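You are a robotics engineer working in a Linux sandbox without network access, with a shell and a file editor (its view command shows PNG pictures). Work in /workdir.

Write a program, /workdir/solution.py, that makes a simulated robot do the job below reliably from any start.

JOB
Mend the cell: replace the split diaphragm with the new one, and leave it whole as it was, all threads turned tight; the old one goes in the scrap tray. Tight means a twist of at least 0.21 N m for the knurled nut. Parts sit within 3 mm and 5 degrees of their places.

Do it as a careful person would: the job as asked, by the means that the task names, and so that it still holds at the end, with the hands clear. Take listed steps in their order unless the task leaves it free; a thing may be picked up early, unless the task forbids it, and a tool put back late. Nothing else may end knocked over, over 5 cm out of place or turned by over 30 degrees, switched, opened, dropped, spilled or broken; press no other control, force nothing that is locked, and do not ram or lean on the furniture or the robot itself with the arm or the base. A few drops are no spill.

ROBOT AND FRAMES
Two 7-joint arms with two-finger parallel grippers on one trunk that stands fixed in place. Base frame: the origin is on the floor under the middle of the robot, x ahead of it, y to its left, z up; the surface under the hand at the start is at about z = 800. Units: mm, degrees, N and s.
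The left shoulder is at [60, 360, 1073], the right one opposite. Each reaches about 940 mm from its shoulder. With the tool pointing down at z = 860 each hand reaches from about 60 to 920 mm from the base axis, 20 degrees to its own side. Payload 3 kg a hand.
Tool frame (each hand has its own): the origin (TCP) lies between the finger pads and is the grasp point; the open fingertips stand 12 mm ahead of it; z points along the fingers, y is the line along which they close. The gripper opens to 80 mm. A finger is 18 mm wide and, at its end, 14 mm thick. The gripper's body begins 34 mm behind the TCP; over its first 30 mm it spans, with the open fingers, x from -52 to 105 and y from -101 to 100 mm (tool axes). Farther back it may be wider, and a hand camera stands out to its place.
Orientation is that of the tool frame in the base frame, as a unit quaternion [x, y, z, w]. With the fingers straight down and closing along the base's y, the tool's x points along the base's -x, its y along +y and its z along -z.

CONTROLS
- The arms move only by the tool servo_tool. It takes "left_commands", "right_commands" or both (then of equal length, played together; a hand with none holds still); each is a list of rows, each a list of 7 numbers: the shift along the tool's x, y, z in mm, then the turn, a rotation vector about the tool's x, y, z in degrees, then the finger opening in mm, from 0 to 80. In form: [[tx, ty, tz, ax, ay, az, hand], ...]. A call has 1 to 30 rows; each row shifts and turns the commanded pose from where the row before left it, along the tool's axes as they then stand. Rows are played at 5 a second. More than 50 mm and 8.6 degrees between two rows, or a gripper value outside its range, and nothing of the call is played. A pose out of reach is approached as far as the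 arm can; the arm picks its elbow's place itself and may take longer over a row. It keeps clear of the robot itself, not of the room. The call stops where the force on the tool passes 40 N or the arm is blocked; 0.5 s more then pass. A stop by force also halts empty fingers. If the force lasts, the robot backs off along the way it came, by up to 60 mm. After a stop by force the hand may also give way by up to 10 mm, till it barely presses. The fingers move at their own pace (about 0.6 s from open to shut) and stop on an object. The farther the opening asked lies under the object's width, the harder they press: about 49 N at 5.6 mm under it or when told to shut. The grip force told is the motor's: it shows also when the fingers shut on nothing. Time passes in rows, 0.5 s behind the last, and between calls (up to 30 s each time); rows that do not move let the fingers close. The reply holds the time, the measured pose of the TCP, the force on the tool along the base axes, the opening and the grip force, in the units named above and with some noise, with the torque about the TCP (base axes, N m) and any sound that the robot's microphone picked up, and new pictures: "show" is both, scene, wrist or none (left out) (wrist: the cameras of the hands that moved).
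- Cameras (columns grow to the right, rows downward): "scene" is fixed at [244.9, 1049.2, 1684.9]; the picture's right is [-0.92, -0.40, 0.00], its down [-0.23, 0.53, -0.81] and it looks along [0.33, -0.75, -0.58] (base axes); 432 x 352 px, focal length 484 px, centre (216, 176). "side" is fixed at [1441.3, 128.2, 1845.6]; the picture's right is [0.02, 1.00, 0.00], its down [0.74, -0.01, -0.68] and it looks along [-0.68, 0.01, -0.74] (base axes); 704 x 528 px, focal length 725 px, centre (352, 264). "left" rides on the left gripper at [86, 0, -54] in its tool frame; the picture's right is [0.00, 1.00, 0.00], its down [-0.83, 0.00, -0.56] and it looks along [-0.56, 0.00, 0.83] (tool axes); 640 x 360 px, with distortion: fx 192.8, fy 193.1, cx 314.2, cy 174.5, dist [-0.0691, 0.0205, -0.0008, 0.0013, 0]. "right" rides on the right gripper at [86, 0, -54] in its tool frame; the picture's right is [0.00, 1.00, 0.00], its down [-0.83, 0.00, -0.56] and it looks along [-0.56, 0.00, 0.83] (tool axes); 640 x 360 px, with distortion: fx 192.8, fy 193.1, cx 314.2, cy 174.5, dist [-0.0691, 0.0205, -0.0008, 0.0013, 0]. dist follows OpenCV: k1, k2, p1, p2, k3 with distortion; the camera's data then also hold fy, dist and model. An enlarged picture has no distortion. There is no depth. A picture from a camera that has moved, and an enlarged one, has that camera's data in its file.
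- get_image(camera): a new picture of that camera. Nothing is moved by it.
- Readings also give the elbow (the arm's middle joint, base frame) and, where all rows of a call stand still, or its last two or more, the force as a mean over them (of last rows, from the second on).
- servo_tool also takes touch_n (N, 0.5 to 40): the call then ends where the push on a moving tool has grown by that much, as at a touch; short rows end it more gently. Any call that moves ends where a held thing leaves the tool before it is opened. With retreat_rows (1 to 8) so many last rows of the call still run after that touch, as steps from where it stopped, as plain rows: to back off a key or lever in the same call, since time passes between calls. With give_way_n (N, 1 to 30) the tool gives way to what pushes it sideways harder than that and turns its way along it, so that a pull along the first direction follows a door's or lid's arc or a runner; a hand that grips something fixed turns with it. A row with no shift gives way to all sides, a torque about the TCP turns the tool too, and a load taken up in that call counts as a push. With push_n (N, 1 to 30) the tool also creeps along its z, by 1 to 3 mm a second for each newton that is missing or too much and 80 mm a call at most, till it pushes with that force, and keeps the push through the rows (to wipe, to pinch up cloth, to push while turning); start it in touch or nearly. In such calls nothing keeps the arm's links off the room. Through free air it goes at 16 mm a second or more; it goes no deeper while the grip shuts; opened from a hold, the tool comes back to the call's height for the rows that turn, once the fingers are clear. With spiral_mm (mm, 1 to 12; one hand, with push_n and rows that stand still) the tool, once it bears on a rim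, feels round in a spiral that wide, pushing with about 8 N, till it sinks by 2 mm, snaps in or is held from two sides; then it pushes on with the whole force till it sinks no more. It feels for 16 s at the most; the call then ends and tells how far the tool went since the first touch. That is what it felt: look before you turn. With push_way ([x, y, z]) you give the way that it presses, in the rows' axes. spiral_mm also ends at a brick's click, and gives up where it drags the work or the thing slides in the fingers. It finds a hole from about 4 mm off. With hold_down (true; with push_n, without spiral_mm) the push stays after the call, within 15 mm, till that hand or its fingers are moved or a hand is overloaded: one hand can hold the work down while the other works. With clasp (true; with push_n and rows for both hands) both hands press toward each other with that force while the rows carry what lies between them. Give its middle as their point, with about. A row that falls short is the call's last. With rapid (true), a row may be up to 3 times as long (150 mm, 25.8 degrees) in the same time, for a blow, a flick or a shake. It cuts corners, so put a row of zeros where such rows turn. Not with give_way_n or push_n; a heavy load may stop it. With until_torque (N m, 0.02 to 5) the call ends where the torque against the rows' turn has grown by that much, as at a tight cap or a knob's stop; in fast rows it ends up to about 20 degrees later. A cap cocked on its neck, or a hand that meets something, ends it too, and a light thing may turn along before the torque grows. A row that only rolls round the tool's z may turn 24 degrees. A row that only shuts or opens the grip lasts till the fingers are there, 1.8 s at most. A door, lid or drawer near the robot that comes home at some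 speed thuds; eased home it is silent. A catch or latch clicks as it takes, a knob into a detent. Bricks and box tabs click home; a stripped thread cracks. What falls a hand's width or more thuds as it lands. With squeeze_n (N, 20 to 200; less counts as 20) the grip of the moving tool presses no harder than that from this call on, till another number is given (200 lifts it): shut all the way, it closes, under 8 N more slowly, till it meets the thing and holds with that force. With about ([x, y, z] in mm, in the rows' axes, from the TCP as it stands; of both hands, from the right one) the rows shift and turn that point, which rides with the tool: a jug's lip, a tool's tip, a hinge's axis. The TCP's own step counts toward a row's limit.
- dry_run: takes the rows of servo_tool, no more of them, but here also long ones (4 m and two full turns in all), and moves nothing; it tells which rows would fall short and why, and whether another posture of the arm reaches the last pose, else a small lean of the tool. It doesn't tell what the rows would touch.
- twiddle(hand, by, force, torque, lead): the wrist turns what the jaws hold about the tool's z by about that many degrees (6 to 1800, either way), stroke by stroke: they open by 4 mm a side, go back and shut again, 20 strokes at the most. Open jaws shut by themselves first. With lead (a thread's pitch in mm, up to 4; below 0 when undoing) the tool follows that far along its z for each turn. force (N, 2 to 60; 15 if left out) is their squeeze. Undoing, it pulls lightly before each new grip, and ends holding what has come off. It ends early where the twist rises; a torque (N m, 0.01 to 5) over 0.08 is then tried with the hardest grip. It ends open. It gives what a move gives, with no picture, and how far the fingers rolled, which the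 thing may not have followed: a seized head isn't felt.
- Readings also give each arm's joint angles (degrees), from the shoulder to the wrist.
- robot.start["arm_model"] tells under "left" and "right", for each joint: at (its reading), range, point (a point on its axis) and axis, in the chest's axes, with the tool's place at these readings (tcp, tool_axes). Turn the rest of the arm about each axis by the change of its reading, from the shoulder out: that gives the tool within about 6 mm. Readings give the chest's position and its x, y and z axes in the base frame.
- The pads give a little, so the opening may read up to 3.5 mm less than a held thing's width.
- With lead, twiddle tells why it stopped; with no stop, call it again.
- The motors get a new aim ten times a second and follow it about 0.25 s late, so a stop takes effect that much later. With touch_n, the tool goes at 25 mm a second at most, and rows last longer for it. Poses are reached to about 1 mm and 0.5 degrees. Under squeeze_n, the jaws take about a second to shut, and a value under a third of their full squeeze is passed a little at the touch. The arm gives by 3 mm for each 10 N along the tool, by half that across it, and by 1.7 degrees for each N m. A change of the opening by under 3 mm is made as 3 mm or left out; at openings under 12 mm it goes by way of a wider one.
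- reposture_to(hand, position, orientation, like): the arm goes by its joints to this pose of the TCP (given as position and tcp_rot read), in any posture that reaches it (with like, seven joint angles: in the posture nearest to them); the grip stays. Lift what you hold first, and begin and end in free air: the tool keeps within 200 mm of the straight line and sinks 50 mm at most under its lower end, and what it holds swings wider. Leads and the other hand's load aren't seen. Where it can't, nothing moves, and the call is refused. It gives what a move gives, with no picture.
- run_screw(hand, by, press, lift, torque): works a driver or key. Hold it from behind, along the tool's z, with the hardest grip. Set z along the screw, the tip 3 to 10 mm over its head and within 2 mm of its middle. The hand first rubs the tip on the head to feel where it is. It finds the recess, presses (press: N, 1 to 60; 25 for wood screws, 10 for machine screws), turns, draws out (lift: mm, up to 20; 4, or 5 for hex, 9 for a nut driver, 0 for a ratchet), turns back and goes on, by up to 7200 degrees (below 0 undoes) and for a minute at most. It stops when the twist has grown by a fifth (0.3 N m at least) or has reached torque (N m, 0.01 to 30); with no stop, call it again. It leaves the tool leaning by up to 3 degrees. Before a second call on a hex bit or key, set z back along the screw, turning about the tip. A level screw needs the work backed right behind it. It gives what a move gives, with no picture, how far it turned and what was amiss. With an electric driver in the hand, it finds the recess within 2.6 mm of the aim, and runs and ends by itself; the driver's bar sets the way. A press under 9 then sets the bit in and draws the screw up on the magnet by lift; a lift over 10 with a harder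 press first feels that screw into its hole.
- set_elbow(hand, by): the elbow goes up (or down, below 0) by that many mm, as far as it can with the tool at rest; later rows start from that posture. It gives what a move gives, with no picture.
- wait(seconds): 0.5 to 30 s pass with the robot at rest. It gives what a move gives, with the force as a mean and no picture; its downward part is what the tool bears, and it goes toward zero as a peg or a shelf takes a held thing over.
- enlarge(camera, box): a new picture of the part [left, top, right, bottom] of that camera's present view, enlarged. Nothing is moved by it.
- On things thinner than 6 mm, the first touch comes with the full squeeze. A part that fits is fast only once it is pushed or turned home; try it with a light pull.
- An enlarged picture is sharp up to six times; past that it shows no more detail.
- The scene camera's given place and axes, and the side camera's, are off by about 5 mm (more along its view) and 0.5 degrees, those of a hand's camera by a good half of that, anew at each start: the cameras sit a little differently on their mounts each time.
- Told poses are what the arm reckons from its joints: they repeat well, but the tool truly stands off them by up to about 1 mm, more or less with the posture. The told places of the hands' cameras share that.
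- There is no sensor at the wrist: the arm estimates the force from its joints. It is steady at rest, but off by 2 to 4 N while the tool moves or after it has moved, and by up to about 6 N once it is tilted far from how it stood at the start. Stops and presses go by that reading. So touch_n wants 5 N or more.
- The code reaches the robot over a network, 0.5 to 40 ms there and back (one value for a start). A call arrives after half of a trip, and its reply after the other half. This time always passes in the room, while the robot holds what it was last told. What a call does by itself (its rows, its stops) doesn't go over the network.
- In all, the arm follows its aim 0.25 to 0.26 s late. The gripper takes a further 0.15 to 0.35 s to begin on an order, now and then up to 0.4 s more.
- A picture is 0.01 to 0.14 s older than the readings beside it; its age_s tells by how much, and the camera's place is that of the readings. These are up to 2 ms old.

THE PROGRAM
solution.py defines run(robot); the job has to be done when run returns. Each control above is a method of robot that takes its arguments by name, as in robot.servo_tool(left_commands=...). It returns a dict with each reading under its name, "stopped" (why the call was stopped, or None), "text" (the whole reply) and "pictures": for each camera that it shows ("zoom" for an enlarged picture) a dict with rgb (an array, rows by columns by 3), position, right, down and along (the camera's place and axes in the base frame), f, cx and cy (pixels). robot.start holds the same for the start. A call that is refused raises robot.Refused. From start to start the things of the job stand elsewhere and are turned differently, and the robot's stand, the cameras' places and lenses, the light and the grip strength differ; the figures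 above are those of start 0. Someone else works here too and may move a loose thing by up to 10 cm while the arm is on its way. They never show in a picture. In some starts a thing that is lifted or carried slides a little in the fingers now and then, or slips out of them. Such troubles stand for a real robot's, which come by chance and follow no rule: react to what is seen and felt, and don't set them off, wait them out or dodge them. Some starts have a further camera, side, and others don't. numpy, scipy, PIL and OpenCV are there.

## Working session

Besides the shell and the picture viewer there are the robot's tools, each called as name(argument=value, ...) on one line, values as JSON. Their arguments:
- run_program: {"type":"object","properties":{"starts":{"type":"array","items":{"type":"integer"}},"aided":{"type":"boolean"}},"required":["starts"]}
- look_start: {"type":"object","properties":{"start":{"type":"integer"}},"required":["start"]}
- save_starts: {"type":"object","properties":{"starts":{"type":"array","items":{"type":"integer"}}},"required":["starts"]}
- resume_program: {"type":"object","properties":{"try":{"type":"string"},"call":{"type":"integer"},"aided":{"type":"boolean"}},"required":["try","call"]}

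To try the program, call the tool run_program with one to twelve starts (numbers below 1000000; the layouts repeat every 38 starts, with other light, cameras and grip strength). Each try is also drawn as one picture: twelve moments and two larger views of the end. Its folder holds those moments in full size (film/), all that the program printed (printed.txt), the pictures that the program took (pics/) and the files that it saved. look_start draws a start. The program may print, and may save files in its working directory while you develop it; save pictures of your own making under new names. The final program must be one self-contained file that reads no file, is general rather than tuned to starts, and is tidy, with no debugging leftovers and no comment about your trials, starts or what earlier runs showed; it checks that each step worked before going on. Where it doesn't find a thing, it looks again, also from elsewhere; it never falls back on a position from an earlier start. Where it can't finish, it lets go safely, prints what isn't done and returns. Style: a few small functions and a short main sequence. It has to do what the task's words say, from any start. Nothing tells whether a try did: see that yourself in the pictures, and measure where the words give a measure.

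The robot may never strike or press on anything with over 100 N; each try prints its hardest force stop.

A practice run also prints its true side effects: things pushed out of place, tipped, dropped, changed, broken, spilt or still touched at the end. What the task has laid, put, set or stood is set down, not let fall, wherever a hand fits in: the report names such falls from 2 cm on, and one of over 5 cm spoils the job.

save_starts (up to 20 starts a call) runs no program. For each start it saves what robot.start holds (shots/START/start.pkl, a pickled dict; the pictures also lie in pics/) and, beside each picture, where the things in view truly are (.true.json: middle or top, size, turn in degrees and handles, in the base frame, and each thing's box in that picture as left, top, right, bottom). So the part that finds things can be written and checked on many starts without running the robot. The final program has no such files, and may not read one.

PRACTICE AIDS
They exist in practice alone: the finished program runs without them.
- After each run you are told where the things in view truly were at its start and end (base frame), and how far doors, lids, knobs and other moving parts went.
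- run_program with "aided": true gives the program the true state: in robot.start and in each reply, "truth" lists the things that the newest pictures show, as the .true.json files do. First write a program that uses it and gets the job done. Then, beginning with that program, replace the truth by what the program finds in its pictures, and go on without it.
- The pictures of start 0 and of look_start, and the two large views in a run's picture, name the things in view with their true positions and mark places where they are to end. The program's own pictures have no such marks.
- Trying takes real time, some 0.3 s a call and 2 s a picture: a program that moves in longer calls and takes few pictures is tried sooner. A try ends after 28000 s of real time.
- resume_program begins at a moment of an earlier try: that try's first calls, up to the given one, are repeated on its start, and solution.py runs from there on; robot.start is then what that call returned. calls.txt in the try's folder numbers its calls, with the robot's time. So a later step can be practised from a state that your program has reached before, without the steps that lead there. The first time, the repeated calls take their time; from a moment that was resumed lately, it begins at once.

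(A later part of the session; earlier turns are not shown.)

```bash
cd /workdir && ls runs/011_start0 && sed -n '1,400p' runs/011_start0/log.txt | cut -c1-260 | awk 'NR>=150' | head -130
```

```text
calls.txt
film
film.png
log.txt
pics
printed.txt
solution.py
state_110.pkl
state_117.pkl
state_153.pkl
state_160.pkl
state_175.pkl
state_18.pkl
state_194.pkl
state_30.pkl
state_67.pkl
state_74.pkl
views.pkl
 288.4   #149 l 1 {} p [699.3, 108.7, 894.2] F [-1.3, -1.2, -0.4] T [0.16, -0.06, -0.33] o 36.1 0.0 j [158, -52, -124, 91, -47, 62, 116]  
 291.3   #150 l 12 {} p [699.5, 109.5, 892.5] F [-1.3, -2.3, -0.4] T [0.34, -0.27, -0.23] o 36.1 0.1 j [149, -74, -101, 89, -73, 79, -153]  
 292.4   #151 l 1 {'squeeze_n': 200} p [699.4, 109.2, 893.6] F [-0.9, -1.5, 1.4] T [0.27, -0.29, -0.26] o 26.9 49.1 j [149, -74, -101, 89, -73, 79, -153]  
 295.3   #152 l 12 {} p [699.6, 108.7, 896.4] F [-1.8, -1.2, -1.0] T [0.16, -0.1, -0.22] o 26.8 48.9 j [158, -52, -124, 92, -48, 62, 116]  
 297.2   #153 l 6 {'touch_n': 10} p [699.8, 109.0, 917.0] F [-2.0, -0.4, -2.1] T [0.15, -0.29, -0.23] o 26.7 48.6 j [157, -51, -122, 91, -47, 64, 115]  
 297.2 ===== lay the nut aside call 153
 300.0   #154 l 11 {'rapid': True} p [578.6, 219.4, 853.5] F [-1.0, -0.7, -0.4] T [0.06, -0.11, -0.27] o 26.7 49.2 j [126, -51, -110, 125, -63, 55, 41]  
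 300.0 SIGHT #155 nut near [578.98 219.47 855.   -15.13] -> OK [577.89 219.82 852.57   0.82  -2.64 -15.13] q 0.96 [('knurled n', [579.0, 220.0, 843.0], 3)]
 302.1   #156 l 7 {'touch_n': 6} p [579.1, 218.9, 828.6] F [-1.6, -1.8, -0.4] T [0.19, -0.12, -0.19] o 26.7 49.1 j [129, -54, -113, 122, -63, 56, 40]  
 303.9   #157 l 8 {'touch_n': 6} p [578.9, 218.1, 821.1] F [-1.5, -2.0, 0.0] T [0.35, -0.17, -0.27] o 26.7 49.2 j [130, -54, -114, 122, -64, 56, 40] stopped in row 7 (left hand): the force on the tool changed by as much as was asked; the c 
 305.0   #158 l 1 {} p [578.9, 218.1, 821.1] F [-1.4, -1.9, -0.3] T [0.34, -0.16, -0.27] o 36.7 0.0 j [130, -54, -114, 122, -64, 56, 40]  
 306.6   #159 l 5 {} p [578.8, 218.9, 881.1] F [-0.6, -0.7, -1.1] T [0.04, -0.09, 0.03] o 36.7 0.0 j [125, -50, -106, 123, -58, 60, 38]  
 306.6 SIGHT #160 nut near [578.98 219.47 820.   -15.13] -> OK [578.11 218.44 820.09   0.02   0.15 -15.13] q 0.77 [('knurled n', [579.0, 219.0, 810.0], 0)]
 306.6 ===== lift the flange off call 160
 309.6   #161 l 11 {} p [729.4, 154.7, 941.5] F [-1.4, -0.3, -0.8] T [-0.03, -0.36, -0.08] o 36.7 0.0 j [151, -57, -115, 85, -53, 73, 38]  
 310.7   #162 l 1 {} p [729.4, 154.8, 941.5] F [-1.6, 0.0, -0.9] T [-0.05, -0.34, -0.1] o 61.7 0.0 j [151, -57, -115, 85, -53, 73, 38]  
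 310.7 SIGHT #163 flange near [728.98 154.47 879.    -3.19] -> OK [728.84 154.52 878.98  -0.03  -0.09  -3.28] q 0.84 [('clamp fla', [742.0, 154.0, 869.0], 0)]
 313.5   #164 l 11 {'touch_n': 8} p [729.5, 154.7, 893.3] F [-1.0, -0.6, -0.3] T [0.21, -0.18, -0.16] o 61.7 0.0 j [152, -60, -117, 86, -55, 69, 39]  
 314.6   #165 l 3 {'touch_n': 8} p [728.8, 154.7, 887.0] F [-0.9, -0.7, -0.4] T [0.31, -0.25, -0.16] o 61.7 0.0 j [152, -60, -118, 87, -56, 68, 40]  
 315.6   #166 l 2 {'touch_n': 8} p [728.9, 154.7, 881.9] F [-1.5, -0.3, 0.1] T [0.21, -0.33, -0.06] o 61.7 0.1 j [152, -61, -118, 87, -56, 68, 40]  
 317.1   #167 l 1 {'squeeze_n': 45} p [728.9, 154.7, 881.9] F [-1.7, -0.3, 0.1] T [0.22, -0.37, -0.03] o 47.4 49.4 j [152, -61, -118, 87, -56, 68, 40]  
 319.5   #168 l 9 {'touch_n': 32} p [728.9, 154.4, 917.3] F [-1.0, -0.9, -3.1] T [0.13, -0.04, -0.21] o 47.4 49.6 j [152, -58, -116, 86, -54, 71, 39]  
 322.4   #169 l 12 {} p [668.7, 385.1, 859.2] F [0.2, -1.0, -1.7] T [0.27, -0.12, -0.38] o 47.4 49.2 j [120, -53, -116, 110, -58, 58, 35]  
 322.4 SIGHT #170 flange near [668.98 384.47 856.     4.2 ] -> OK [668.59 385.15 856.42  -0.04  -0.27   4.22] q 0.81 [('clamp fla', [682.0, 386.0, 846.0], 0)]
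 324.7   #171 l 7 {'touch_n': 6} p [668.9, 384.5, 832.0] F [0.0, -0.9, -0.7] T [0.16, -0.1, -0.26] o 47.4 48.8 j [122, -56, -118, 109, -61, 56, 36]  
 326.6   #172 l 8 {'touch_n': 6} p [668.6, 384.7, 823.8] F [-0.4, -0.4, 0.9] T [0.16, -0.39, -0.35] o 47.4 50.0 j [122, -56, -119, 109, -61, 56, 36] stopped in row 7 (left hand): the force on the tool changed by as much as was asked; the c 
 327.5   #173 l 1 {} p [668.6, 384.6, 823.7] F [-0.6, -1.2, 1.3] T [0.24, -0.35, -0.37] o 57.4 0.1 j [122, -56, -119, 109, -61, 56, 36]  
 329.0   #174 l 5 {} p [668.5, 384.4, 883.7] F [-0.3, -1.3, 0.5] T [0.3, -0.21, -0.23] o 57.4 0.2 j [119, -52, -113, 110, -56, 60, 34]  
 329.0 SIGHT #175 flange near [668.98 384.47 821.     4.2 ] -> OK [668.77 384.84 821.11   0.03  -0.02   4.28] q 0.93 [('clamp fla', [682.0, 386.0, 810.0], 0)]
 329.0 ===== scrap the split diaphragm call 175
 332.4   #176 l 11 {} p [729.1, 154.9, 920.5] F [-0.3, -2.0, -0.5] T [0.21, -0.37, -0.28] o 57.4 0.1 j [152, -58, -115, 86, -54, 71, 39]  
 333.5   #177 l 1 {} p [729.3, 155.0, 920.6] F [-0.1, -2.5, -0.3] T [0.3, -0.35, -0.26] o 68.4 0.0 j [152, -58, -115, 86, -54, 71, 39]  
 333.5 SIGHT #178 split diaphragm near [728.98 154.47 858.    -3.19] -> OK [729.12 154.5  857.39  -0.36   0.21  -3.19] q 0.94 [('split dia', [729.0, 155.0, 852.0], 0)]
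 336.2   #179 l 11 {'touch_n': 8} p [729.0, 155.2, 871.7] F [-0.6, -1.4, 0.4] T [0.15, -0.09, -0.35] o 68.4 0.0 j [153, -62, -118, 86, -57, 68, 40]  
 337.3   #180 l 3 {'touch_n': 8} p [729.6, 154.3, 864.7] F [-0.2, -1.2, 0.3] T [0.15, -0.05, -0.39] o 68.4 0.1 j [153, -63, -119, 86, -58, 67, 40]  
 338.2   #181 l 2 {'touch_n': 8} p [729.4, 154.3, 861.0] F [-0.3, -0.9, 0.6] T [0.27, 0.05, -0.39] o 68.4 0.0 j [153, -63, -119, 86, -58, 67, 40]  
 339.9   #182 l 1 {'squeeze_n': 25} p [729.4, 154.2, 861.0] F [0.1, -1.3, 0.3] T [0.31, 0.09, -0.38] o 53.4 22.0 j [153, -63, -119, 86, -58, 67, 40]  
 342.3   #183 l 9 {'touch_n': 32} p [729.0, 154.3, 896.1] F [-1.2, -1.8, -0.7] T [0.37, -0.21, -0.37] o 53.4 22.2 j [152, -60, -116, 86, -56, 69, 40]  
 345.4   #184 l 13 {} p [574.7, -27.4, 990.2] F [-0.6, -0.9, -1.0] T [0.35, -0.05, -0.25] o 53.4 21.9 j [158, -52, -103, 99, -53, 74, 31]  
 348.2   #186 l 10 {'rapid': True} p [590.9, -38.8, 852.0] F [-1.0, -1.1, -0.3] T [0.39, -0.25, -0.12] o 53.4 22.4 j [164, -68, -110, 96, -68, 70, 11]  
 348.2 SIGHT #187 split diaphragm near [590.27 -38.65 849.   -60.82] -> OK [590.75 -38.85 848.81  -0.15   0.15 -60.82] q 0.90 [('split dia', [591.0, -38.0, 844.0], 0)]
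 350.2   #188 l 7 {'touch_n': 6} p [591.0, -38.3, 824.7] F [-1.4, -0.5, 0.9] T [0.15, -0.16, -0.16] o 53.4 22.0 j [164, -72, -110, 95, -73, 70, 12]  
 352.1   #189 l 8 {'touch_n': 6} p [591.3, -39.0, 817.6] F [-0.7, -1.0, 0.7] T [0.33, -0.05, -0.02] o 53.4 22.0 j [164, -73, -110, 95, -75, 70, 12] stopped in row 7 (left hand): the force on the tool changed by as much as was asked; the c 
 353.2   #190 l 1 {} p [591.8, -38.1, 817.6] F [-1.3, -0.8, 0.3] T [0.25, -0.11, -0.1] o 63.2 0.1 j [164, -73, -110, 95, -75, 70, 12]  
 354.7   #191 l 5 {} p [591.3, -38.0, 877.4] F [-1.1, -0.7, -1.4] T [0.1, -0.05, -0.12] o 63.2 0.0 j [162, -69, -105, 96, -70, 74, 12]  
 354.7 SIGHT #192 split diaphragm near [590.27 -38.65 814.   -60.82] -> OK [591.6  -37.79 814.41  -0.06   0.03 -60.82] q 0.87 [('split dia', [592.0, -38.0, 809.0], 0)]
 357.1   #193 l 9 {'rapid': True} p [574.1, -26.8, 990.7] F [-0.4, -1.4, 1.1] T [0.27, -0.17, -0.1] o 63.2 0.0 j [157, -59, -97, 98, -60, 80, 34]  
 357.1 ===== fit the new diaphragm call 194
 359.2   #195 l 12 {'rapid': True} p [666.5, 2.2, 989.8] F [-1.7, -1.6, -0.8] T [0.33, -0.27, -0.17] o 63.2 0.1 j [164, -74, -91, 77, -74, 95, 3]  ['left hand out of reach, approached as far as the arm can: row 5 (row 5: joint 1 at its end (1 is at the shoulde
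 360.3   #196 l 1 {} p [666.5, 2.2, 989.8] F [-1.2, -1.1, -0.6] T [0.29, -0.23, -0.17] o 68.3 0.0 j [164, -74, -91, 77, -74, 95, 3]  
 360.3 SIGHT #197 new diaphragm near [762.85  30.23 810.13  -0.  ] -> OK [762.4   30.28 810.09  -0.11  -0.07  -0.  ] q 0.84 [('new diaph', [762.0, 31.0, 805.0], 0)]
 363.1   #198 l 11 {'touch_n': 8} p [667.7, -0.6, 942.0] F [-0.6, -1.4, 0.4] T [0.14, -0.21, -0.26] o 68.3 0.0 j [163, -76, -94, 79, -76, 91, 4]  
 366.6   #199 l 30 {'touch_n': 8} p [704.9, 25.5, 887.6] F [-1.1, -1.5, -0.2] T [0.05, -0.13, -0.12] o 68.3 0.1 j [164, -86, -91, 74, -86, 93, -1]  ['left hand out of reach, approached as far as the arm can: row 15 (row 15: joint 1 at its end (1 is at the shou
 367.8   #200 l 3 {'touch_n': 8} p [709.9, 29.8, 879.8] F [-1.1, -1.2, -0.7] T [0.11, -0.09, -0.14] o 68.3 0.1 j [164, -86, -92, 73, -86, 92, -1]  
 368.5   #201 l 18 {'touch_n': 8} p [709.8, 29.8, 879.9] F [-1.4, -1.2, -0.8] T [0.12, -0.12, -0.13] o 68.3 0.1 j [164, -86, -92, 73, -86, 92, -1]  ['left hand out of reach, approached as far as the arm can: row 1 (row 1: joint 1 at its end (1 is at the should
 372.0   #202 l 1 {'squeeze_n': 25} p [709.9, 29.8, 880.0] F [-1.4, -1.0, -0.7] T [0.11, -0.1, -0.13] o 0.0 37.9 j [164, -86, -92, 73, -86, 92, -1]  
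 373.4   #203 l 1 {} p [709.9, 29.8, 880.0] F [-1.3, -1.2, -0.7] T [0.13, -0.11, -0.13] o 68.3 0.0 j [164, -86, -92, 73, -86, 92, -1]  
 373.4 SETBACK the fingers missed the new diaphragm
 374.4   #204 l 1 {} p [709.9, 29.8, 880.0] F [-1.1, -1.2, -0.7] T [0.15, -0.08, -0.12] o 80.0 0.0 j [164, -86, -92, 73, -86, 92, -1]  
 375.2   #205 l 14 {'rapid': True} p [710.6, 32.1, 910.1] F [-0.9, -2.0, -2.6] T [0.25, -0.14, -0.24] o 80.0 0.0 j [164, -83, -92, 73, -83, 93, -1]  ['left hand out of reach, approached as far as the arm can: row 1 (row 1: joint 1 at its end (1 is at the shoul
 375.2 SIGHT #207 new diaphragm near [762.4   30.28 811.     0.  ] -> OK [762.53  30.35 810.49   0.11   0.14  -0.  ] q 0.90 [('new diaph', [762.0, 31.0, 805.0], 0)]
 376.8   #208 l 7 {'rapid': True} p [710.5, 31.9, 910.1] F [-1.0, -2.0, -2.2] T [0.25, -0.13, -0.24] o 80.0 0.0 j [164, -83, -92, 73, -83, 93, -1]  ['left hand out of reach, approached as far as the arm can: row 3 (row 3: joint 1 at its end (1 is at the should
 377.9   #209 l 1 {} p [710.6, 32.0, 910.1] F [-1.2, -2.0, -2.3] T [0.25, -0.15, -0.27] o 70.0 0.0 j [164, -83, -92, 73, -83, 93, -1]  
 377.9 SIGHT #210 new diaphragm near [762.53  30.35 810.49  -0.  ] -> OK [762.49  30.4  810.45   0.04   0.19  -0.  ] q 0.88 [('new diaph', [762.0, 31.0, 805.0], 0)]
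 380.2   #211 l 11 {'touch_n': 8} p [712.4, 31.6, 871.9] F [-1.5, -1.3, 0.0] T [0.25, -0.09, -0.29] o 67.0 0.1 j [164, -91, -88, 72, -91, 94, -1]  ['left hand out of reach, approached as far as the arm can: row 9 (row 9: joint 1 at its end (1 is at the shoulde
 383.7   #212 l 16 {'touch_n': 8} p [740.3, 56.5, 846.6] F [-1.0, -1.9, 0.3] T [0.27, -0.19, -0.15] o 67.0 0.0 j [164, -92, -90, 68, -92, 91, -3]  ['left hand out of reach, approached as far as the arm can: row 15 (row 15: joint 1 at its end (1 is at the shoul
 384.4   #213 l 11 {'touch_n': 8} p [740.8, 56.4, 846.0] F [-0.8, -2.1, 0.6] T [0.32, -0.19, -0.08] o 67.0 0.1 j [164, -92, -90, 68, -92, 91, -4]  ['left hand out of reach, approached as far as the arm can: row 1 (row 1: joint 1 at its end (1 is at the shoulde
 387.7   #214 l 1 {'squeeze_n': 25} p [740.8, 56.4, 846.0] F [-0.9, -2.1, 0.6] T [0.34, -0.19, -0.08] o 0.0 0.0 j [164, -92, -90, 68, -92, 91, -4]  
 389.0   #215 l 1 {} p [740.8, 56.4, 846.0] F [-0.7, -2.2, 0.5] T [0.33, -0.17, -0.07] o 68.0 0.0 j [164, -92, -90, 68, -92, 91, -4]  
 389.0 SETBACK the fingers missed the new diaphragm
 390.1   #216 l 1 {} p [740.8, 56.4, 846.0] F [-0.8, -2.2, 0.5] T [0.34, -0.19, -0.08] o 80.0 0.2 j [164, -92, -90, 68, -92, 91, -4]  
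 391.1   #217 l 15 {'rapid': True} p [741.6, 58.6, 906.4] F [-1.6, -1.0, -0.8] T [0.22, -0.2, -0.27] o 80.0 0.0 j [164, -84, -92, 68, -84, 92, -4]  ['left hand out of reach, approached as far as the arm can: row 2 (row 2: joint 1 at its end (1 is at the should
 391.1 SIGHT #219 new diaphragm near [762.49  30.4  811.     0.  ] -> OK [762.29  30.06 810.23   0.05   0.12  -0.  ] q 0.86 [('new diaph', [762.0, 31.0, 805.0], 0)]
 392.6   #220 l 7 {'rapid': True} p [741.5, 58.3, 906.6] F [-1.7, -1.2, -0.6] T [0.24, -0.2, -0.25] o 80.0 0.1 j [164, -84, -92, 68, -84, 92, -4]  ['left hand out of reach, approached as far as the arm can: row 3 (row 3: joint 1 at its end (1 is at the shoulde
 393.8   #221 l 1 {} p [741.5, 58.3, 906.6] F [-1.7, -1.2, -0.7] T [0.23, -0.19, -0.25] o 70.0 0.0 j [164, -84, -92, 68, -84, 92, -4]  
 393.8 SIGHT #222 new diaphragm near [762.29  30.06 810.23  -0.  ] -> OK [762.33  30.1  810.27  -0.01   0.06  -0.  ] q 0.83 [('new diaph', [762.0, 31.0, 805.0], 0)]
 395.5   #223 l 11 {'touch_n': 8} p [743.0, 59.2, 882.7] F [-1.1, -1.4, 0.7] T [0.13, -0.17, -0.14] o 67.0 0.0 j [164, -87, -92, 68, -87, 92, -4]  ['left hand out of reach, approached as far as the arm can: row 6 (row 6: joint 1 at its end (1 is at the shoulde
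 396.2   #224 l 16 {'touch_n': 8} p [743.4, 58.1, 881.7] F [-1.2, -1.0, 0.6] T [0.1, -0.09, -0.21] o 67.0 0.1 j [164, -87, -92, 67, -87, 92, -4]  ['left hand out of reach, approached as far as the arm can: row 1 (row 1: joint 1 at its end (1 is at the shoulder
 396.9   #225 l 17 {'touch_n': 8} p [743.4, 58.1, 880.9] F [-1.2, -1.3, 0.3] T [0.24, -0.11, -0.18] o 67.0 0.0 j [164, -88, -90, 67, -89, 92, -4]  ['left hand out of reach, approached as far as the arm can: row 1 (row 1: joint 1 at its end (1 is at the shoulde
 400.2   #226 l 1 {'squeeze_n': 25} p [743.5, 58.3, 880.7] F [-1.2, -1.1, 0.3] T [0.2, -0.11, -0.17] o 0.0 0.1 j [164, -88, -90, 67, -89, 92, -4]  
 401.7   #227 l 1 {} p [743.5, 58.3, 880.8] F [-1.1, -1.3, 0.5] T [0.2, -0.11, -0.18] o 67.7 0.1 j [164, -88, -90, 67, -89, 92, -4]  
 401.7 SETBACK the fingers missed the new diaphragm
 402.6   #228 l 1 {} p [743.5, 58.3, 880.7] F [-1.1, -1.0, 0.6] T [0.2, -0.1, -0.15] o 79.6 0.1 j [164, -88, -90, 67, -89, 92, -4]  
 403.3   #229 l 14 {'rapid': True} p [743.9, 60.1, 909.0] F [-0.7, -0.3, -0.8] T [0.25, -0.04, -0.28] o 79.6 0.0 j [164, -84, -92, 67, -84, 92, -4]  ['left hand out of reach, approached as far as the arm can: row 1 (row 1: joint 1 at its end (1 is at the shoul
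 403.3 SIGHT #231 new diaphragm near [762.33  31.6  811.     0.  ] -> OK [762.02  30.19 810.43   0.09   0.12  -0.  ] q 0.84 [('new diaph', [762.0, 31.0, 805.0], 0)]
 404.9   #232 l 7 {'rapid': True} p [743.8, 60.0, 909.5] F [-1.0, -0.5, -0.3] T [0.23, -0.01, -0.34] o 79.6 0.2 j [164, -84, -92, 67, -84, 92, -4]  ['left hand out of reach, approached as far as the arm can: row 3 (row 3: joint 1 at its end (1 is at the should
 406.2   #233 l 1 {} p [743.8, 60.1, 909.5] F [-0.9, -0.7, -0.6] T [0.25, 0.0, -0.33] o 69.6 0.1 j [164, -84, -92, 67, -84, 92, -4]  
 406.2 SIGHT #234 new diaphragm near [762.02  30.19 810.43  -0.  ] -> OK [762.28  30.02 810.28  -0.1   -0.04  -0.  ] q 0.86 [('new diaph', [762.0, 31.0, 805.0], 0)]
 408.0   #235 l 11 {'touch_n': 8} p [745.1, 60.4, 885.5] F [-1.1, 0.0, 0.2] T [0.05, -0.2, -0.45] o 69.6 0.2 j [164, -87, -91, 67, -87, 92, -4]  ['left hand out of reach, approached as far as the arm can: row 6 (row 6: joint 1 at its end (1 is at the shoulder)
 408.7   #236 l 17 {'touch_n': 8} p [746.8, 61.1, 884.2] F [-1.3, -0.2, -0.2] T [0.04, -0.28, -0.47] o 69.6 0.1 j [164, -87, -91, 67, -87, 92, -4]  ['left hand out of reach, approached as far as the arm can: row 1 (row 1: joint 1 at its end (1 is at the should
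 409.4   #237 l 17 {'touch_n': 8} p [747.3, 62.7, 882.0] F [-1.3, 0.0, 0.2] T [-0.05, -0.26, -0.43] o 69.6 0.0 j [164, -87, -91, 67, -87, 91, -4]  ['left hand out of reach, approached as far as the arm can: row 1 (row 1: joint 1 at its end (1 is at the shoulde
 412.7   #238 l 1 {'squeeze_n': 25} p [747.6, 62.2, 882.2] F [-1.7, 0.1, 0.2] T [-0.12, -0.26, -0.39] o 0.0 37.8 j [164, -87, -91, 67, -87, 91, -4]  
 414.0   #239 l 1 {} p [747.6, 62.2, 882.2] F [-1.8, 0.0, -0.1] T [-0.11, -0.27, -0.38] o 67.8 0.0 j [164, -87, -91, 67, -87, 91, -4]  
 414.0 SETBACK the fingers missed the new diaphragm
 415.1   #240 l 1 {} p [747.6, 62.2, 882.2] F [-1.6, -0.2, 0.1] T [-0.07, -0.26, -0.37] o 79.8 0.0 j [164, -87, -91, 67, -87, 91, -4]  
 415.8   #241 l 14 {'rapid': True} p [747.4, 63.4, 912.6] F [-1.4, -1.1, 0.2] T [-0.05, -0.19, -0.08] o 79.8 0.0 j [164, -83, -92, 67, -83, 92, -4]  ['left hand out of reach, approached as far as the arm can: row 1 (row 1: joint 1 at its end (1 is at the shoul
 415.8 SIGHT #243 new diaphragm near [762.28  30.02 811.     0.  ] -> OK [762.28  30.12 810.35   0.07   0.08  -0.  ] q 0.81 [('new diaph', [762.0, 31.0, 805.0], 0)]
 417.4   #244 l 7 {'rapid': True} p [747.4, 63.4, 913.1] F [-1.5, -0.6, 0.3] T [-0.1, -0.18, -0.14] o 79.8 0.1 j [164, -83, -92, 67, -84, 92, -4]  ['left hand out of reach, approached as far as the arm can: row 3 (row 3: joint 1 at its end (1 is at the shoulde
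 418.5   #245 l 1 {} p [747.4, 63.4, 913.1] F [-1.5, -0.3, 0.3] T [-0.1, -0.21, -0.15] o 69.8 0.0 j [164, -83, -92, 67, -84, 92, -4]  
 418.5 SIGHT #246 new diaphragm near [762.28  30.12 810.35  -0.  ] -> OK [762.21  30.24 810.47   0.13   0.11  -0.  ] q 0.86 [('new diaph', [762.0, 31.0, 805.0], 0)]
 420.2   #247 l 11 {'touch_n': 8} p [749.3, 64.1, 888.7] F [-0.7, -0.4, 0.3] T [0.03, 0.0, -0.05] o 66.8 0.1 j [164, -86, -91, 67, -87, 92, -4]  ['left hand out of reach, approached as far as the arm can: row 6 (row 6: joint 1 at its end (1 is at the shoulder)
 420.9   #248 l 17 {'touch_n': 8} p [750.7, 64.7, 887.1] F [-0.7, -0.8, -0.3] T [0.12, 0.02, -0.12] o 66.8 0.1 j [164, -86, -92, 66, -87, 91, -4]  ['left hand out of reach, approached as far as the arm can: row 1 (row 1: joint 1 at its end (1 is at the shoulde
 421.6   #249 l 18 {'touch_n': 8} p [751.6, 65.2, 886.0] F [-1.0, -0.6, -0.3] T [0.08, 0.05, -0.18] o 66.8 0.1 j [164, -86, -92, 66, -87, 91, -4]  ['left hand out of reach, approached as far as the arm can: row 1 (row 1: joint 1 at its end (1 is at the shoulde
 424.9   #250 l 1 {'squeeze_n': 25} p [751.4, 65.1, 886.1] F [-0.6, -0.2, -0.6] T [0.07, 0.11, -0.14] o 0.9 0.1 j [164, -86, -92, 66, -87, 91, -4]  
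 426.3   #251 l 1 {} p [751.4, 65.1, 886.1] F [-0.9, -0.4, -0.6] T [0.08, 0.07, -0.16] o 67.8 0.0 j [164, -86, -92, 66, -87, 91, -4]  
 426.3 SETBACK the fingers missed the new diaphragm
 427.2   #252 l 26 {} p [749.9, 69.2, 943.5] F [-0.4, -0.3, -1.4] T [0.0, -0.05, -0.31] o 67.8 0.1 j [164, -80, -93, 66, -80, 93, -4]  ['left hand out of reach, approached as far as the arm can: row 2 (row 2: joint 1 at its end (1 is at the shoulder); short by
```

```bash
cd /workdir && head -50 runs/011_start0/log.txt | cut -c1-200 | sed -e 's/F \[[^]]*\] T \[[^]]*\]//' ; echo ......; for s in 9 12; do echo start $s; grep -o "#[0-9]* [lr] .* j \[[^]]*\]" runs/011_start$s/log.txt | sed -e 's/F \[[^]]*\] T \[[^]]*\]//' | awk 'NR<30 || NR%12==0' | cut -c1-170; done
```

```text
   0.0 ===== find the cell call None
   4.0   #1 r 17 {} p [379.7, -503.9, 1130.2]  o 80.0 0.0 j [-4, -40, -16, 145, -11, 74, -14]  
   6.8   #2 l 12 {} p [600.4, 119.8, 1100.1]  o 80.0 0.0 j [10, 6, 14, 106, -2, 68, 25]  
   9.5   #4 l 8 {} p [713.0, 159.8, 1099.7]  o 80.0 0.1 j [7, 24, 13, 81, -5, 75, 4]  
  12.7   #6 l 13 {'rapid': True} p [713.5, 159.3, 959.8]  o 80.0 0.0 j [15, 30, 2, 94, -2, 56, 76]  
  15.6   #8 l 12 {'rapid': True} p [713.3, 159.6, 960.7]  o 80.0 0.1 j [-1, 31, 21, 93, -12, 58, -37]  
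  18.5   #10 l 12 {'rapid': True} p [713.2, 159.7, 959.8]  o 80.0 0.1 j [-17, 37, 42, 92, -27, 62, -149]  
  18.5 CAL (array([-0.02, -0.51, -0.24, -1.98, -3.54, -1.17]), array([728.99, 154.47, 886.  ,   0.  ,   0.  ,  -3.18])) q 0.89
  20.6   #12 l 1 {} p [713.3, 159.8, 959.9]  o 0.0 37.5 j [-17, 37, 42, 92, -27, 62, -149]  
  24.4   #13 l 16 {'rapid': True} p [698.9, 109.0, 932.9]  o 0.0 38.0 j [11, 33, 12, 93, -8, 55, 26]  
  25.9   #14 l 5 {'touch_n': 8} p [699.6, 109.2, 917.5]  o 0.0 37.4 j [11, 34, 12, 93, -9, 53, 26]  
  27.0   #15 l 3 {'touch_n': 8} p [699.4, 109.2, 910.1]  o 0.0 37.9 j [11, 35, 12, 94, -9, 53, 27]  
  27.9   #16 l 2 {'touch_n': 8} p [699.5, 109.3, 906.4]  o 0.0 37.6 j [11, 35, 12, 94, -9, 52, 27]  
  29.7   #17 l 8 {'touch_n': 6} p [699.2, 109.4, 898.4]  o 0.0 38.0 j [11, 36, 12, 94, -9, 51, 27] stopped in row 7 (left hand): the force on the tool change
  30.6   #18 l 2 {} p [698.8, 109.0, 933.2]  o 0.0 37.6 j [11, 33, 12, 93, -8, 55, 26]  
  30.6 CAL (array([-0.01, -0.51, -0.23, -1.96, -3.31, -1.5 ]), array([728.98, 154.47, 886.  ,   0.  ,   0.  ,  -3.19])) q 0.89
  30.6 ===== find the tray and the new diaphragm call 18
  32.4   #19 l 1 {} p [698.7, 108.9, 932.7]  o 80.0 0.1 j [11, 33, 12, 93, -8, 55, 26]  
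  35.3   #20 l 12 {} p [628.4, 154.5, 1099.9]  o 80.0 0.1 j [8, 9, 13, 103, -2, 68, 21]  
  36.4   #23 l 1 {} p [628.4, 154.5, 1100.0]  o 80.0 0.0 j [8, 9, 13, 103, -2, 68, 21]  
  36.4 SIGHT #25 new diaphragm near [761.98  29.97 811.     0.  ] -> OK [762.85  30.23 810.13   0.18   0.37  -0.  ] q 0.88 [('new diaph', [762.0, 31.0, 805.0], 0)]
  40.4   #26 l 16 {} p [379.3, 503.2, 1129.3]  o 80.0 0.0 j [-10, -39, -12, 145, -8, 73, -17]  
  45.7   #27 r 24 {} p [673.8, 111.9, 1039.5]  o 80.0 0.0 j [32, 51, 13, 47, -10, 83, 3]  
  47.7   #29 r 7 {} p [681.4, 117.5, 961.5]  o 80.0 0.0 j [31, 54, 12, 52, -10, 75, 3]  
  47.7 CAL (array([-0.38, -0.16, -0.06,  0.68,  2.07, -7.8 ]), array([728.99, 154.47, 886.  ,   0.  ,   0.  ,  -3.19])) q 0.96
  47.7 tray [590.21 -38.71 830.     0.     0.   156.5 ] leaflet [862.85 260.15 800.     0.     0.    -1.  ] new [762.85  30.23 810.13   0.18   0.37  -0.  ] level 0.39999999999997726
  47.7 ===== undo a nut call 30
  53.7   #31 r 26 {} p [377.6, -502.7, 1129.0]  o 80.0 0.0 j [-6, -40, -15, 146, -10, 73, -14]  
  59.1   #32 l 24 {'rapid': True} p [784.5, 152.3, 930.6]  o 80.0 0.1 j [18, 46, -2, 71, 2, 63, -187]  
  60.7   #33 l 1 {} p [784.5, 152.3, 930.6]  o 36.9 0.0 j [18, 46, -2, 71, 2, 63, -187]  
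  62.4   #34 l 6 {'touch_n': 8} p [784.1, 152.0, 908.1]  o 36.9 0.1 j [18, 47, -2, 72, 2, 61, -187]  
  63.7   #35 l 4 {'touch_n': 8} p [783.2, 151.3, 896.5]  o 36.9 0.0 j [17, 48, -2, 72, 2, 60, -187]  
  64.7   #36 l 2 {'touch_n': 8} p [783.4, 151.8, 893.3]  o 36.9 0.1 j [17, 48, -2, 72, 2, 59, -186]  
  65.8   #37 l 1 {'squeeze_n': 200} p [783.3, 151.7, 893.2]  o 25.9 49.1 j [17, 48, -2, 72, 2, 59, -186]  
  68.7   #38 l 12 {} p [783.0, 151.1, 894.2]  o 25.9 48.6 j [45, 58, -45, 70, 41, 67, 72]  
  70.0   #39 l 1 {} p [783.1, 151.1, 894.5]  o 36.9 0.1 j [44, 58, -45, 70, 41, 67, 72]  
  72.9   #40 l 12 {} p [783.8, 150.5, 893.5]  o 36.9 0.0 j [16, 48, 0, 72, 0, 60, -186]  
  74.0   #41 l 1 {'squeeze_n': 200} p [783.2, 151.6, 892.8]  o 26.9 48.5 j [16, 48, 0, 72, 1, 60, -186]  
  76.9   #42 l 12 {} p [783.2, 151.5, 893.8]  o 26.9 49.3 j [44, 58, -44, 70, 40, 67, 73]  
  78.6   #43 l 1 {} p [783.3, 151.5, 894.0]  o 36.9 0.1 j [44, 58, -44, 70, 40, 67, 73]  
  81.6   #44 l 12 {} p [783.2, 151.6, 893.9]  o 36.9 0.0 j [16, 48, 0, 72, 0, 59, -186]  
  82.7   #45 l 1 {'squeeze_n': 200} p [783.1, 151.4, 894.2]  o 26.8 48.4 j [16, 48, 0, 72, 0, 59, -186]  
  85.7   #46 l 12 {} p [783.3, 151.6, 895.1]  o 26.7 49.1 j [44, 58, -44, 70, 40, 67, 73]  
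  87.2   #47 l 1 {} p [783.3, 151.6, 895.1]  o 36.7 0.0 j [44, 58, -44, 70, 40, 67, 73]  
  90.1   #48 l 12 {} p [783.4, 150.8, 893.1]  o 36.7 0.0 j [15, 48, 2, 72, -1, 59, -186]  
  91.2   #49 l 1 {'squeeze_n': 200} p [783.4, 151.3, 893.1]  o 26.1 48.7 j [15, 48, 1, 72, -1, 59, -185]  
  94.1   #50 l 12 {} p [783.0, 151.3, 894.0]  o 26.1 49.0 j [44, 58, -44, 70, 39, 67, 73]  
  95.6   #51 l 1 {} p [783.1, 151.2, 894.1]  o 36.1 0.1 j [44, 58, -44, 70, 39, 67, 73]  
  98.7   #52 l 12 {} p [783.1, 151.2, 893.5]  o 36.1 0.0 j [16, 48, 0, 72, 0, 59, -186]  
  99.8   #53 l 1 {'squeeze_n': 200} p [783.2, 151.4, 893.5]  o 26.9 49.1 j [16, 48, 0, 72, 0, 59, -186]  
......
start 9
#1 r 12 {} p [379.8, -504.7, 1130.4]  o 80.0 0.0 j [-8, -39, -14, 145, -9, 73, -16]
#2 l 8 {} p [599.6, 120.0, 1099.7]  o 80.0 0.0 j [16, 6, 8, 106, -1, 67, 25]
#4 l 9 {} p [732.1, 42.4, 1100.5]  o 80.0 0.1 j [20, 40, 10, 56, -7, 84, 3]
#6 l 13 {'rapid': True} p [730.4, 42.2, 960.0]  o 80.0 0.0 j [26, 42, -1, 74, 1, 65, 76]
#8 l 12 {'rapid': True} p [732.2, 42.5, 959.8]  o 80.0 0.2 j [12, 43, 19, 73, -14, 66, -38]
#10 l 12 {'rapid': True} p [731.0, 42.9, 960.0]  o 80.0 0.0 j [1, 48, 37, 72, -29, 69, -151]
#12 l 1 {} p [731.0, 42.9, 960.1]  o 0.0 28.9 j [1, 48, 37, 72, -29, 69, -151]
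#13 l 16 {'rapid': True} p [720.3, -0.5, 933.2]  o 0.0 28.9 j [23, 46, 8, 70, -6, 64, 31]
#14 l 5 {'touch_n': 8} p [720.4, -0.4, 917.8]  o 0.0 28.5 j [23, 47, 8, 71, -6, 63, 31]
#15 l 3 {'touch_n': 8} p [720.4, -0.4, 910.5]  o 0.0 28.8 j [23, 48, 8, 71, -6, 62, 31]
#16 l 2 {'touch_n': 8} p [720.4, -0.5, 905.5]  o 0.0 28.5 j [23, 48, 8, 71, -6, 62, 31]
#17 l 8 {'touch_n': 6} p [720.6, -0.6, 898.9]  o 0.0 28.4 j [23, 48, 8, 71, -6, 61, 31]
#18 l 2 {} p [720.5, -1.1, 932.8]  o 0.0 27.8 j [23, 46, 8, 70, -6, 64, 31]
#19 l 1 {} p [720.5, -0.8, 932.8]  o 80.0 0.1 j [23, 46, 8, 70, -6, 64, 31]
#20 l 12 {} p [648.4, 44.8, 1100.0]  o 80.0 0.0 j [21, 21, 8, 86, -3, 73, 30]
#23 l 1 {} p [648.5, 44.8, 1100.0]  o 80.0 0.0 j [21, 21, 8, 86, -3, 73, 30]
#26 l 19 {} p [379.7, 503.5, 1132.6]  o 80.0 0.0 j [-3, -40, -18, 145, -12, 74, -13]
#27 r 23 {} p [723.1, 29.9, 1040.4]  o 80.0 0.1 j [24, 48, 12, 51, -9, 82, 3]
#29 r 7 {} p [733.5, 35.4, 961.8]  o 80.0 0.0 j [24, 53, 11, 54, -10, 74, 3]
#31 r 25 {} p [378.3, -503.5, 1129.1]  o 80.0 0.0 j [-8, -39, -13, 145, -8, 73, -16]
#32 l 25 {} p [805.1, 45.8, 926.5]  o 80.0 0.1 j [21, 62, 2, 42, 3, 73, -56]
#33 l 1 {} p [805.0, 45.9, 926.5]  o 36.7 0.1 j [21, 62, 2, 42, 3, 73, -56]
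#34 l 6 {'touch_n': 8} p [804.9, 45.8, 902.9]  o 36.7 0.1 j [21, 63, 2, 44, 2, 70, -56]
#35 l 3 {'touch_n': 8} p [803.8, 43.0, 898.9]  o 36.7 0.0 j [22, 64, 2, 44, 2, 70, -56]
#36 l 2 {'touch_n': 8} p [802.6, 42.8, 894.2]  o 36.7 0.1 j [22, 64, 2, 45, 2, 69, -56]
#37 l 1 {'squeeze_n': 200} p [803.4, 43.0, 894.4]  o 26.9 36.7 j [22, 64, 2, 45, 2, 69, -56]
#38 l 5 {'rapid': True} p [802.5, 41.2, 895.0]  o 26.9 36.8 j [32, 65, -19, 44, 14, 70, 51]
#39 l 1 {} p [802.7, 41.3, 897.2]  o 36.9 0.1 j [32, 65, -19, 44, 14, 70, 51]
#40 l 5 {'rapid': True} p [803.2, 42.2, 894.5]  o 36.9 0.1 j [22, 64, 2, 45, 2, 69, -56]
#47 l 1 {} p [802.2, 40.8, 894.3]  o 36.9 0.1 j [32, 65, -17, 45, 12, 69, 52]
#59 l 1 {} p [801.9, 40.5, 894.8]  o 36.9 0.0 j [30, 64, -12, 45, 7, 69, 54]
#71 l 1 {} p [801.0, 40.1, 895.2]  o 36.1 0.1 j [28, 63, -9, 46, 4, 69, 54]
#83 l 1 {} p [801.1, 40.0, 895.4]  o 36.1 0.0 j [28, 63, -8, 45, 3, 69, 54]
#95 l 1 {} p [800.0, 40.8, 895.4]  o 36.1 0.0 j [28, 62, -7, 48, 2, 68, 54]
#107 l 1 {} p [799.9, 39.5, 894.9]  o 36.1 0.0 j [27, 63, -6, 46, 2, 68, 55]
#120 l 1 {} p [595.7, 186.1, 821.9]  o 36.1 0.0 j [17, 25, 1, 128, -2, 22, 2]
#133 l 12 {} p [725.5, 93.2, 893.6]  o 26.9 36.9 j [36, 42, -19, 85, 15, 55, 82]
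#145 l 12 {} p [725.3, 92.9, 894.2]  o 27.0 36.7 j [37, 42, -19, 84, 16, 56, 82]
#157 l 12 {} p [725.4, 91.7, 897.0]  o 27.0 37.0 j [35, 42, -16, 84, 13, 56, 83]
#171 l 1 {'squeeze_n': 200} p [720.4, -0.5, 893.8]  o 26.9 37.2 j [13, 51, 23, 71, -20, 62, -177]
#183 l 1 {'squeeze_n': 200} p [720.2, -0.4, 893.4]  o 27.2 36.6 j [12, 51, 25, 71, -22, 62, -176]
#195 l 1 {'squeeze_n': 200} p [720.5, -0.5, 894.0]  o 27.2 36.6 j [12, 51, 25, 71, -22, 62, -176]
#209 l 13 {} p [750.3, 45.6, 942.6]  o 36.1 0.0 j [33, 47, -14, 68, 11, 66, 13]
#224 l 24 {} p [378.8, 504.3, 1128.9]  o 57.5 0.1 j [14, -45, -31, 144, -22, 77, -4]
#239 r 1 {} p [713.6, -285.4, 826.3]  o 62.9 0.1 j [-1, 36, 7, 106, 2, 33, -52]
#254 l 22 {} p [652.0, -112.6, 1100.9]  o 80.0 0.0 j [39, 45, -1, 46, 1, 88, 38]
#271 l 22 {} p [376.8, 503.8, 1129.6]  o 80.0 0.0 j [13, -45, -30, 145, -21, 77, -4]
#286 r 25 {} p [784.4, -134.5, 874.4]  o 68.1 0.0 j [15, 51, 4, 69, -4, 60, -46]
#301 r 1 {} p [784.8, -137.4, 873.5]  o 68.1 0.1 j [16, 52, 2, 69, -2, 60, -47]
start 12
#1 r 15 {} p [379.6, -503.5, 1130.3]  o 80.1 0.0 j [-2, -40, -18, 145, -12, 74, -13]
#2 l 10 {} p [599.5, 120.2, 1100.3]  o 80.1 0.2 j [10, 6, 14, 106, -2, 68, 25]
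#4 l 7 {'rapid': True} p [610.9, 69.0, 1099.4]  o 80.1 0.1 j [12, 13, 18, 98, -4, 70, 4]
#6 l 13 {'rapid': True} p [610.4, 69.9, 959.7]  o 80.1 0.0 j [18, 20, 10, 109, -4, 51, 79]
#8 l 12 {'rapid': True} p [611.6, 69.0, 960.0]  o 80.1 0.1 j [3, 22, 26, 109, -12, 52, -36]
#10 l 12 {'rapid': True} p [609.8, 70.1, 960.5]  o 80.1 0.0 j [-15, 27, 47, 109, -24, 54, -149]
#12 l 1 {} p [609.8, 70.1, 960.6]  o 0.0 28.1 j [-15, 27, 47, 109, -24, 54, -149]
#13 l 16 {'rapid': True} p [602.9, 111.7, 933.5]  o 0.0 28.3 j [9, 19, 17, 116, -8, 47, 30]
#14 l 5 {'touch_n': 8} p [602.7, 111.3, 917.7]  o 0.0 27.6 j [9, 20, 16, 116, -8, 45, 30]
#15 l 3 {'touch_n': 8} p [601.9, 112.5, 909.8]  o 0.0 27.5 j [9, 21, 16, 117, -9, 44, 31]
#16 l 2 {'touch_n': 8} p [602.8, 112.3, 906.0]  o 0.0 28.0 j [9, 21, 16, 117, -9, 43, 31]
#17 l 8 {'touch_n': 6} p [602.7, 112.1, 898.3]  o 0.0 28.2 j [9, 22, 16, 117, -9, 42, 31]
#18 l 2 {} p [602.9, 112.5, 933.3]  o 0.0 28.3 j [9, 19, 17, 116, -8, 46, 30]
#19 l 1 {} p [602.6, 112.4, 933.1]  o 80.1 0.0 j [9, 19, 17, 116, -8, 46, 30]
#20 l 12 {} p [531.2, 67.2, 1099.8]  o 80.1 0.1 j [11, 0, 21, 114, 0, 65, 32]
#23 l 1 {} p [531.3, 67.1, 1099.7]  o 80.1 0.1 j [11, 0, 21, 114, 0, 65, 32]
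#26 l 17 {} p [381.2, 504.1, 1132.5]  o 80.1 0.1 j [-8, -39, -14, 144, -9, 74, -16]
#27 r 23 {} p [614.6, 54.8, 1039.5]  o 80.1 0.1 j [27, 28, 12, 85, -6, 68, 4]
#29 r 7 {} p [615.5, 54.5, 960.1]  o 80.1 0.1 j [27, 32, 12, 90, -7, 59, 4]
#31 r 25 {} p [382.5, -505.1, 1130.5]  o 80.1 0.1 j [-3, -39, -18, 145, -12, 74, -14]
#32 l 24 {'rapid': True} p [684.5, 69.3, 926.5]  o 80.1 0.1 j [29, 33, -5, 93, 3, 54, -188]
#33 l 1 {} p [684.5, 69.3, 926.5]  o 37.2 0.1 j [29, 33, -5, 93, 3, 54, -188]
#34 l 6 {'touch_n': 8} p [684.8, 69.6, 903.3]  o 37.2 0.0 j [29, 35, -5, 93, 3, 52, -188]
#35 l 3 {'touch_n': 8} p [685.4, 68.7, 896.6]  o 37.2 0.1 j [29, 36, -4, 93, 3, 51, -188]
#36 l 2 {'touch_n': 8} p [685.4, 69.2, 892.8]  o 37.2 0.0 j [29, 36, -4, 93, 3, 51, -188]
#37 l 1 {'squeeze_n': 200} p [685.3, 69.0, 892.9]  o 27.0 36.1 j [29, 36, -4, 93, 3, 51, -188]
#38 l 12 {} p [686.0, 69.0, 894.0]  o 27.0 36.0 j [66, 51, -52, 91, 44, 61, 66]
#39 l 1 {} p [686.1, 69.0, 894.2]  o 36.9 0.0 j [66, 51, -52, 91, 44, 61, 66]
#40 l 12 {} p [685.8, 69.8, 892.9]  o 36.9 0.0 j [30, 36, -6, 93, 4, 51, -189]
#47 l 1 {} p [685.8, 68.8, 894.1]  o 36.9 0.0 j [66, 51, -52, 91, 44, 61, 66]
#59 l 1 {} p [686.1, 69.4, 894.5]  o 36.9 0.0 j [66, 51, -52, 91, 44, 61, 66]
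#72 l 1 {} p [481.5, 206.7, 823.5]  o 36.3 0.1 j [73, 21, -47, 145, 37, 26, -26]
#85 l 12 {} p [603.0, 111.8, 894.1]  o 26.1 36.2 j [88, 54, -72, 113, 60, 63, 54]
#97 l 12 {} p [602.7, 111.7, 894.3]  o 26.1 36.1 j [88, 54, -73, 112, 60, 63, 54]
#109 l 12 {} p [602.3, 111.8, 896.5]  o 26.1 36.1 j [89, 55, -73, 113, 60, 63, 54]
#123 l 1 {'squeeze_n': 200} p [606.4, 18.7, 893.1]  o 27.0 36.4 j [61, 33, -32, 105, 23, 48, -200]
#135 l 1 {'squeeze_n': 200} p [606.7, 18.6, 892.7]  o 27.0 35.6 j [62, 34, -34, 105, 24, 48, -201]
#147 l 1 {'squeeze_n': 200} p [606.7, 18.5, 893.0]  o 27.0 36.0 j [63, 34, -35, 104, 25, 49, -201]
#161 l 13 {} p [630.9, 66.7, 941.9]  o 37.2 0.1 j [79, 42, -61, 103, 42, 61, -55]
#176 l 17 {} p [381.3, 503.8, 1130.4]  o 57.0 0.0 j [116, 45, -148, 144, 22, 77, -46]
#217 l 1 {} p [741.0, 66.3, 1102.0]  o 80.1 0.1 j [52, 51, -59, 55, 42, 91, 8]
#269 l 13 {} p [651.9, 226.7, 1099.4]  o 80.1 0.0 j [78, 27, -76, 102, 28, 73, -5]
#325 l 20 {} p [378.2, 502.4, 1131.2]  o 80.1 0.0 j [115, 46, -147, 144, 23, 78, -46]
```

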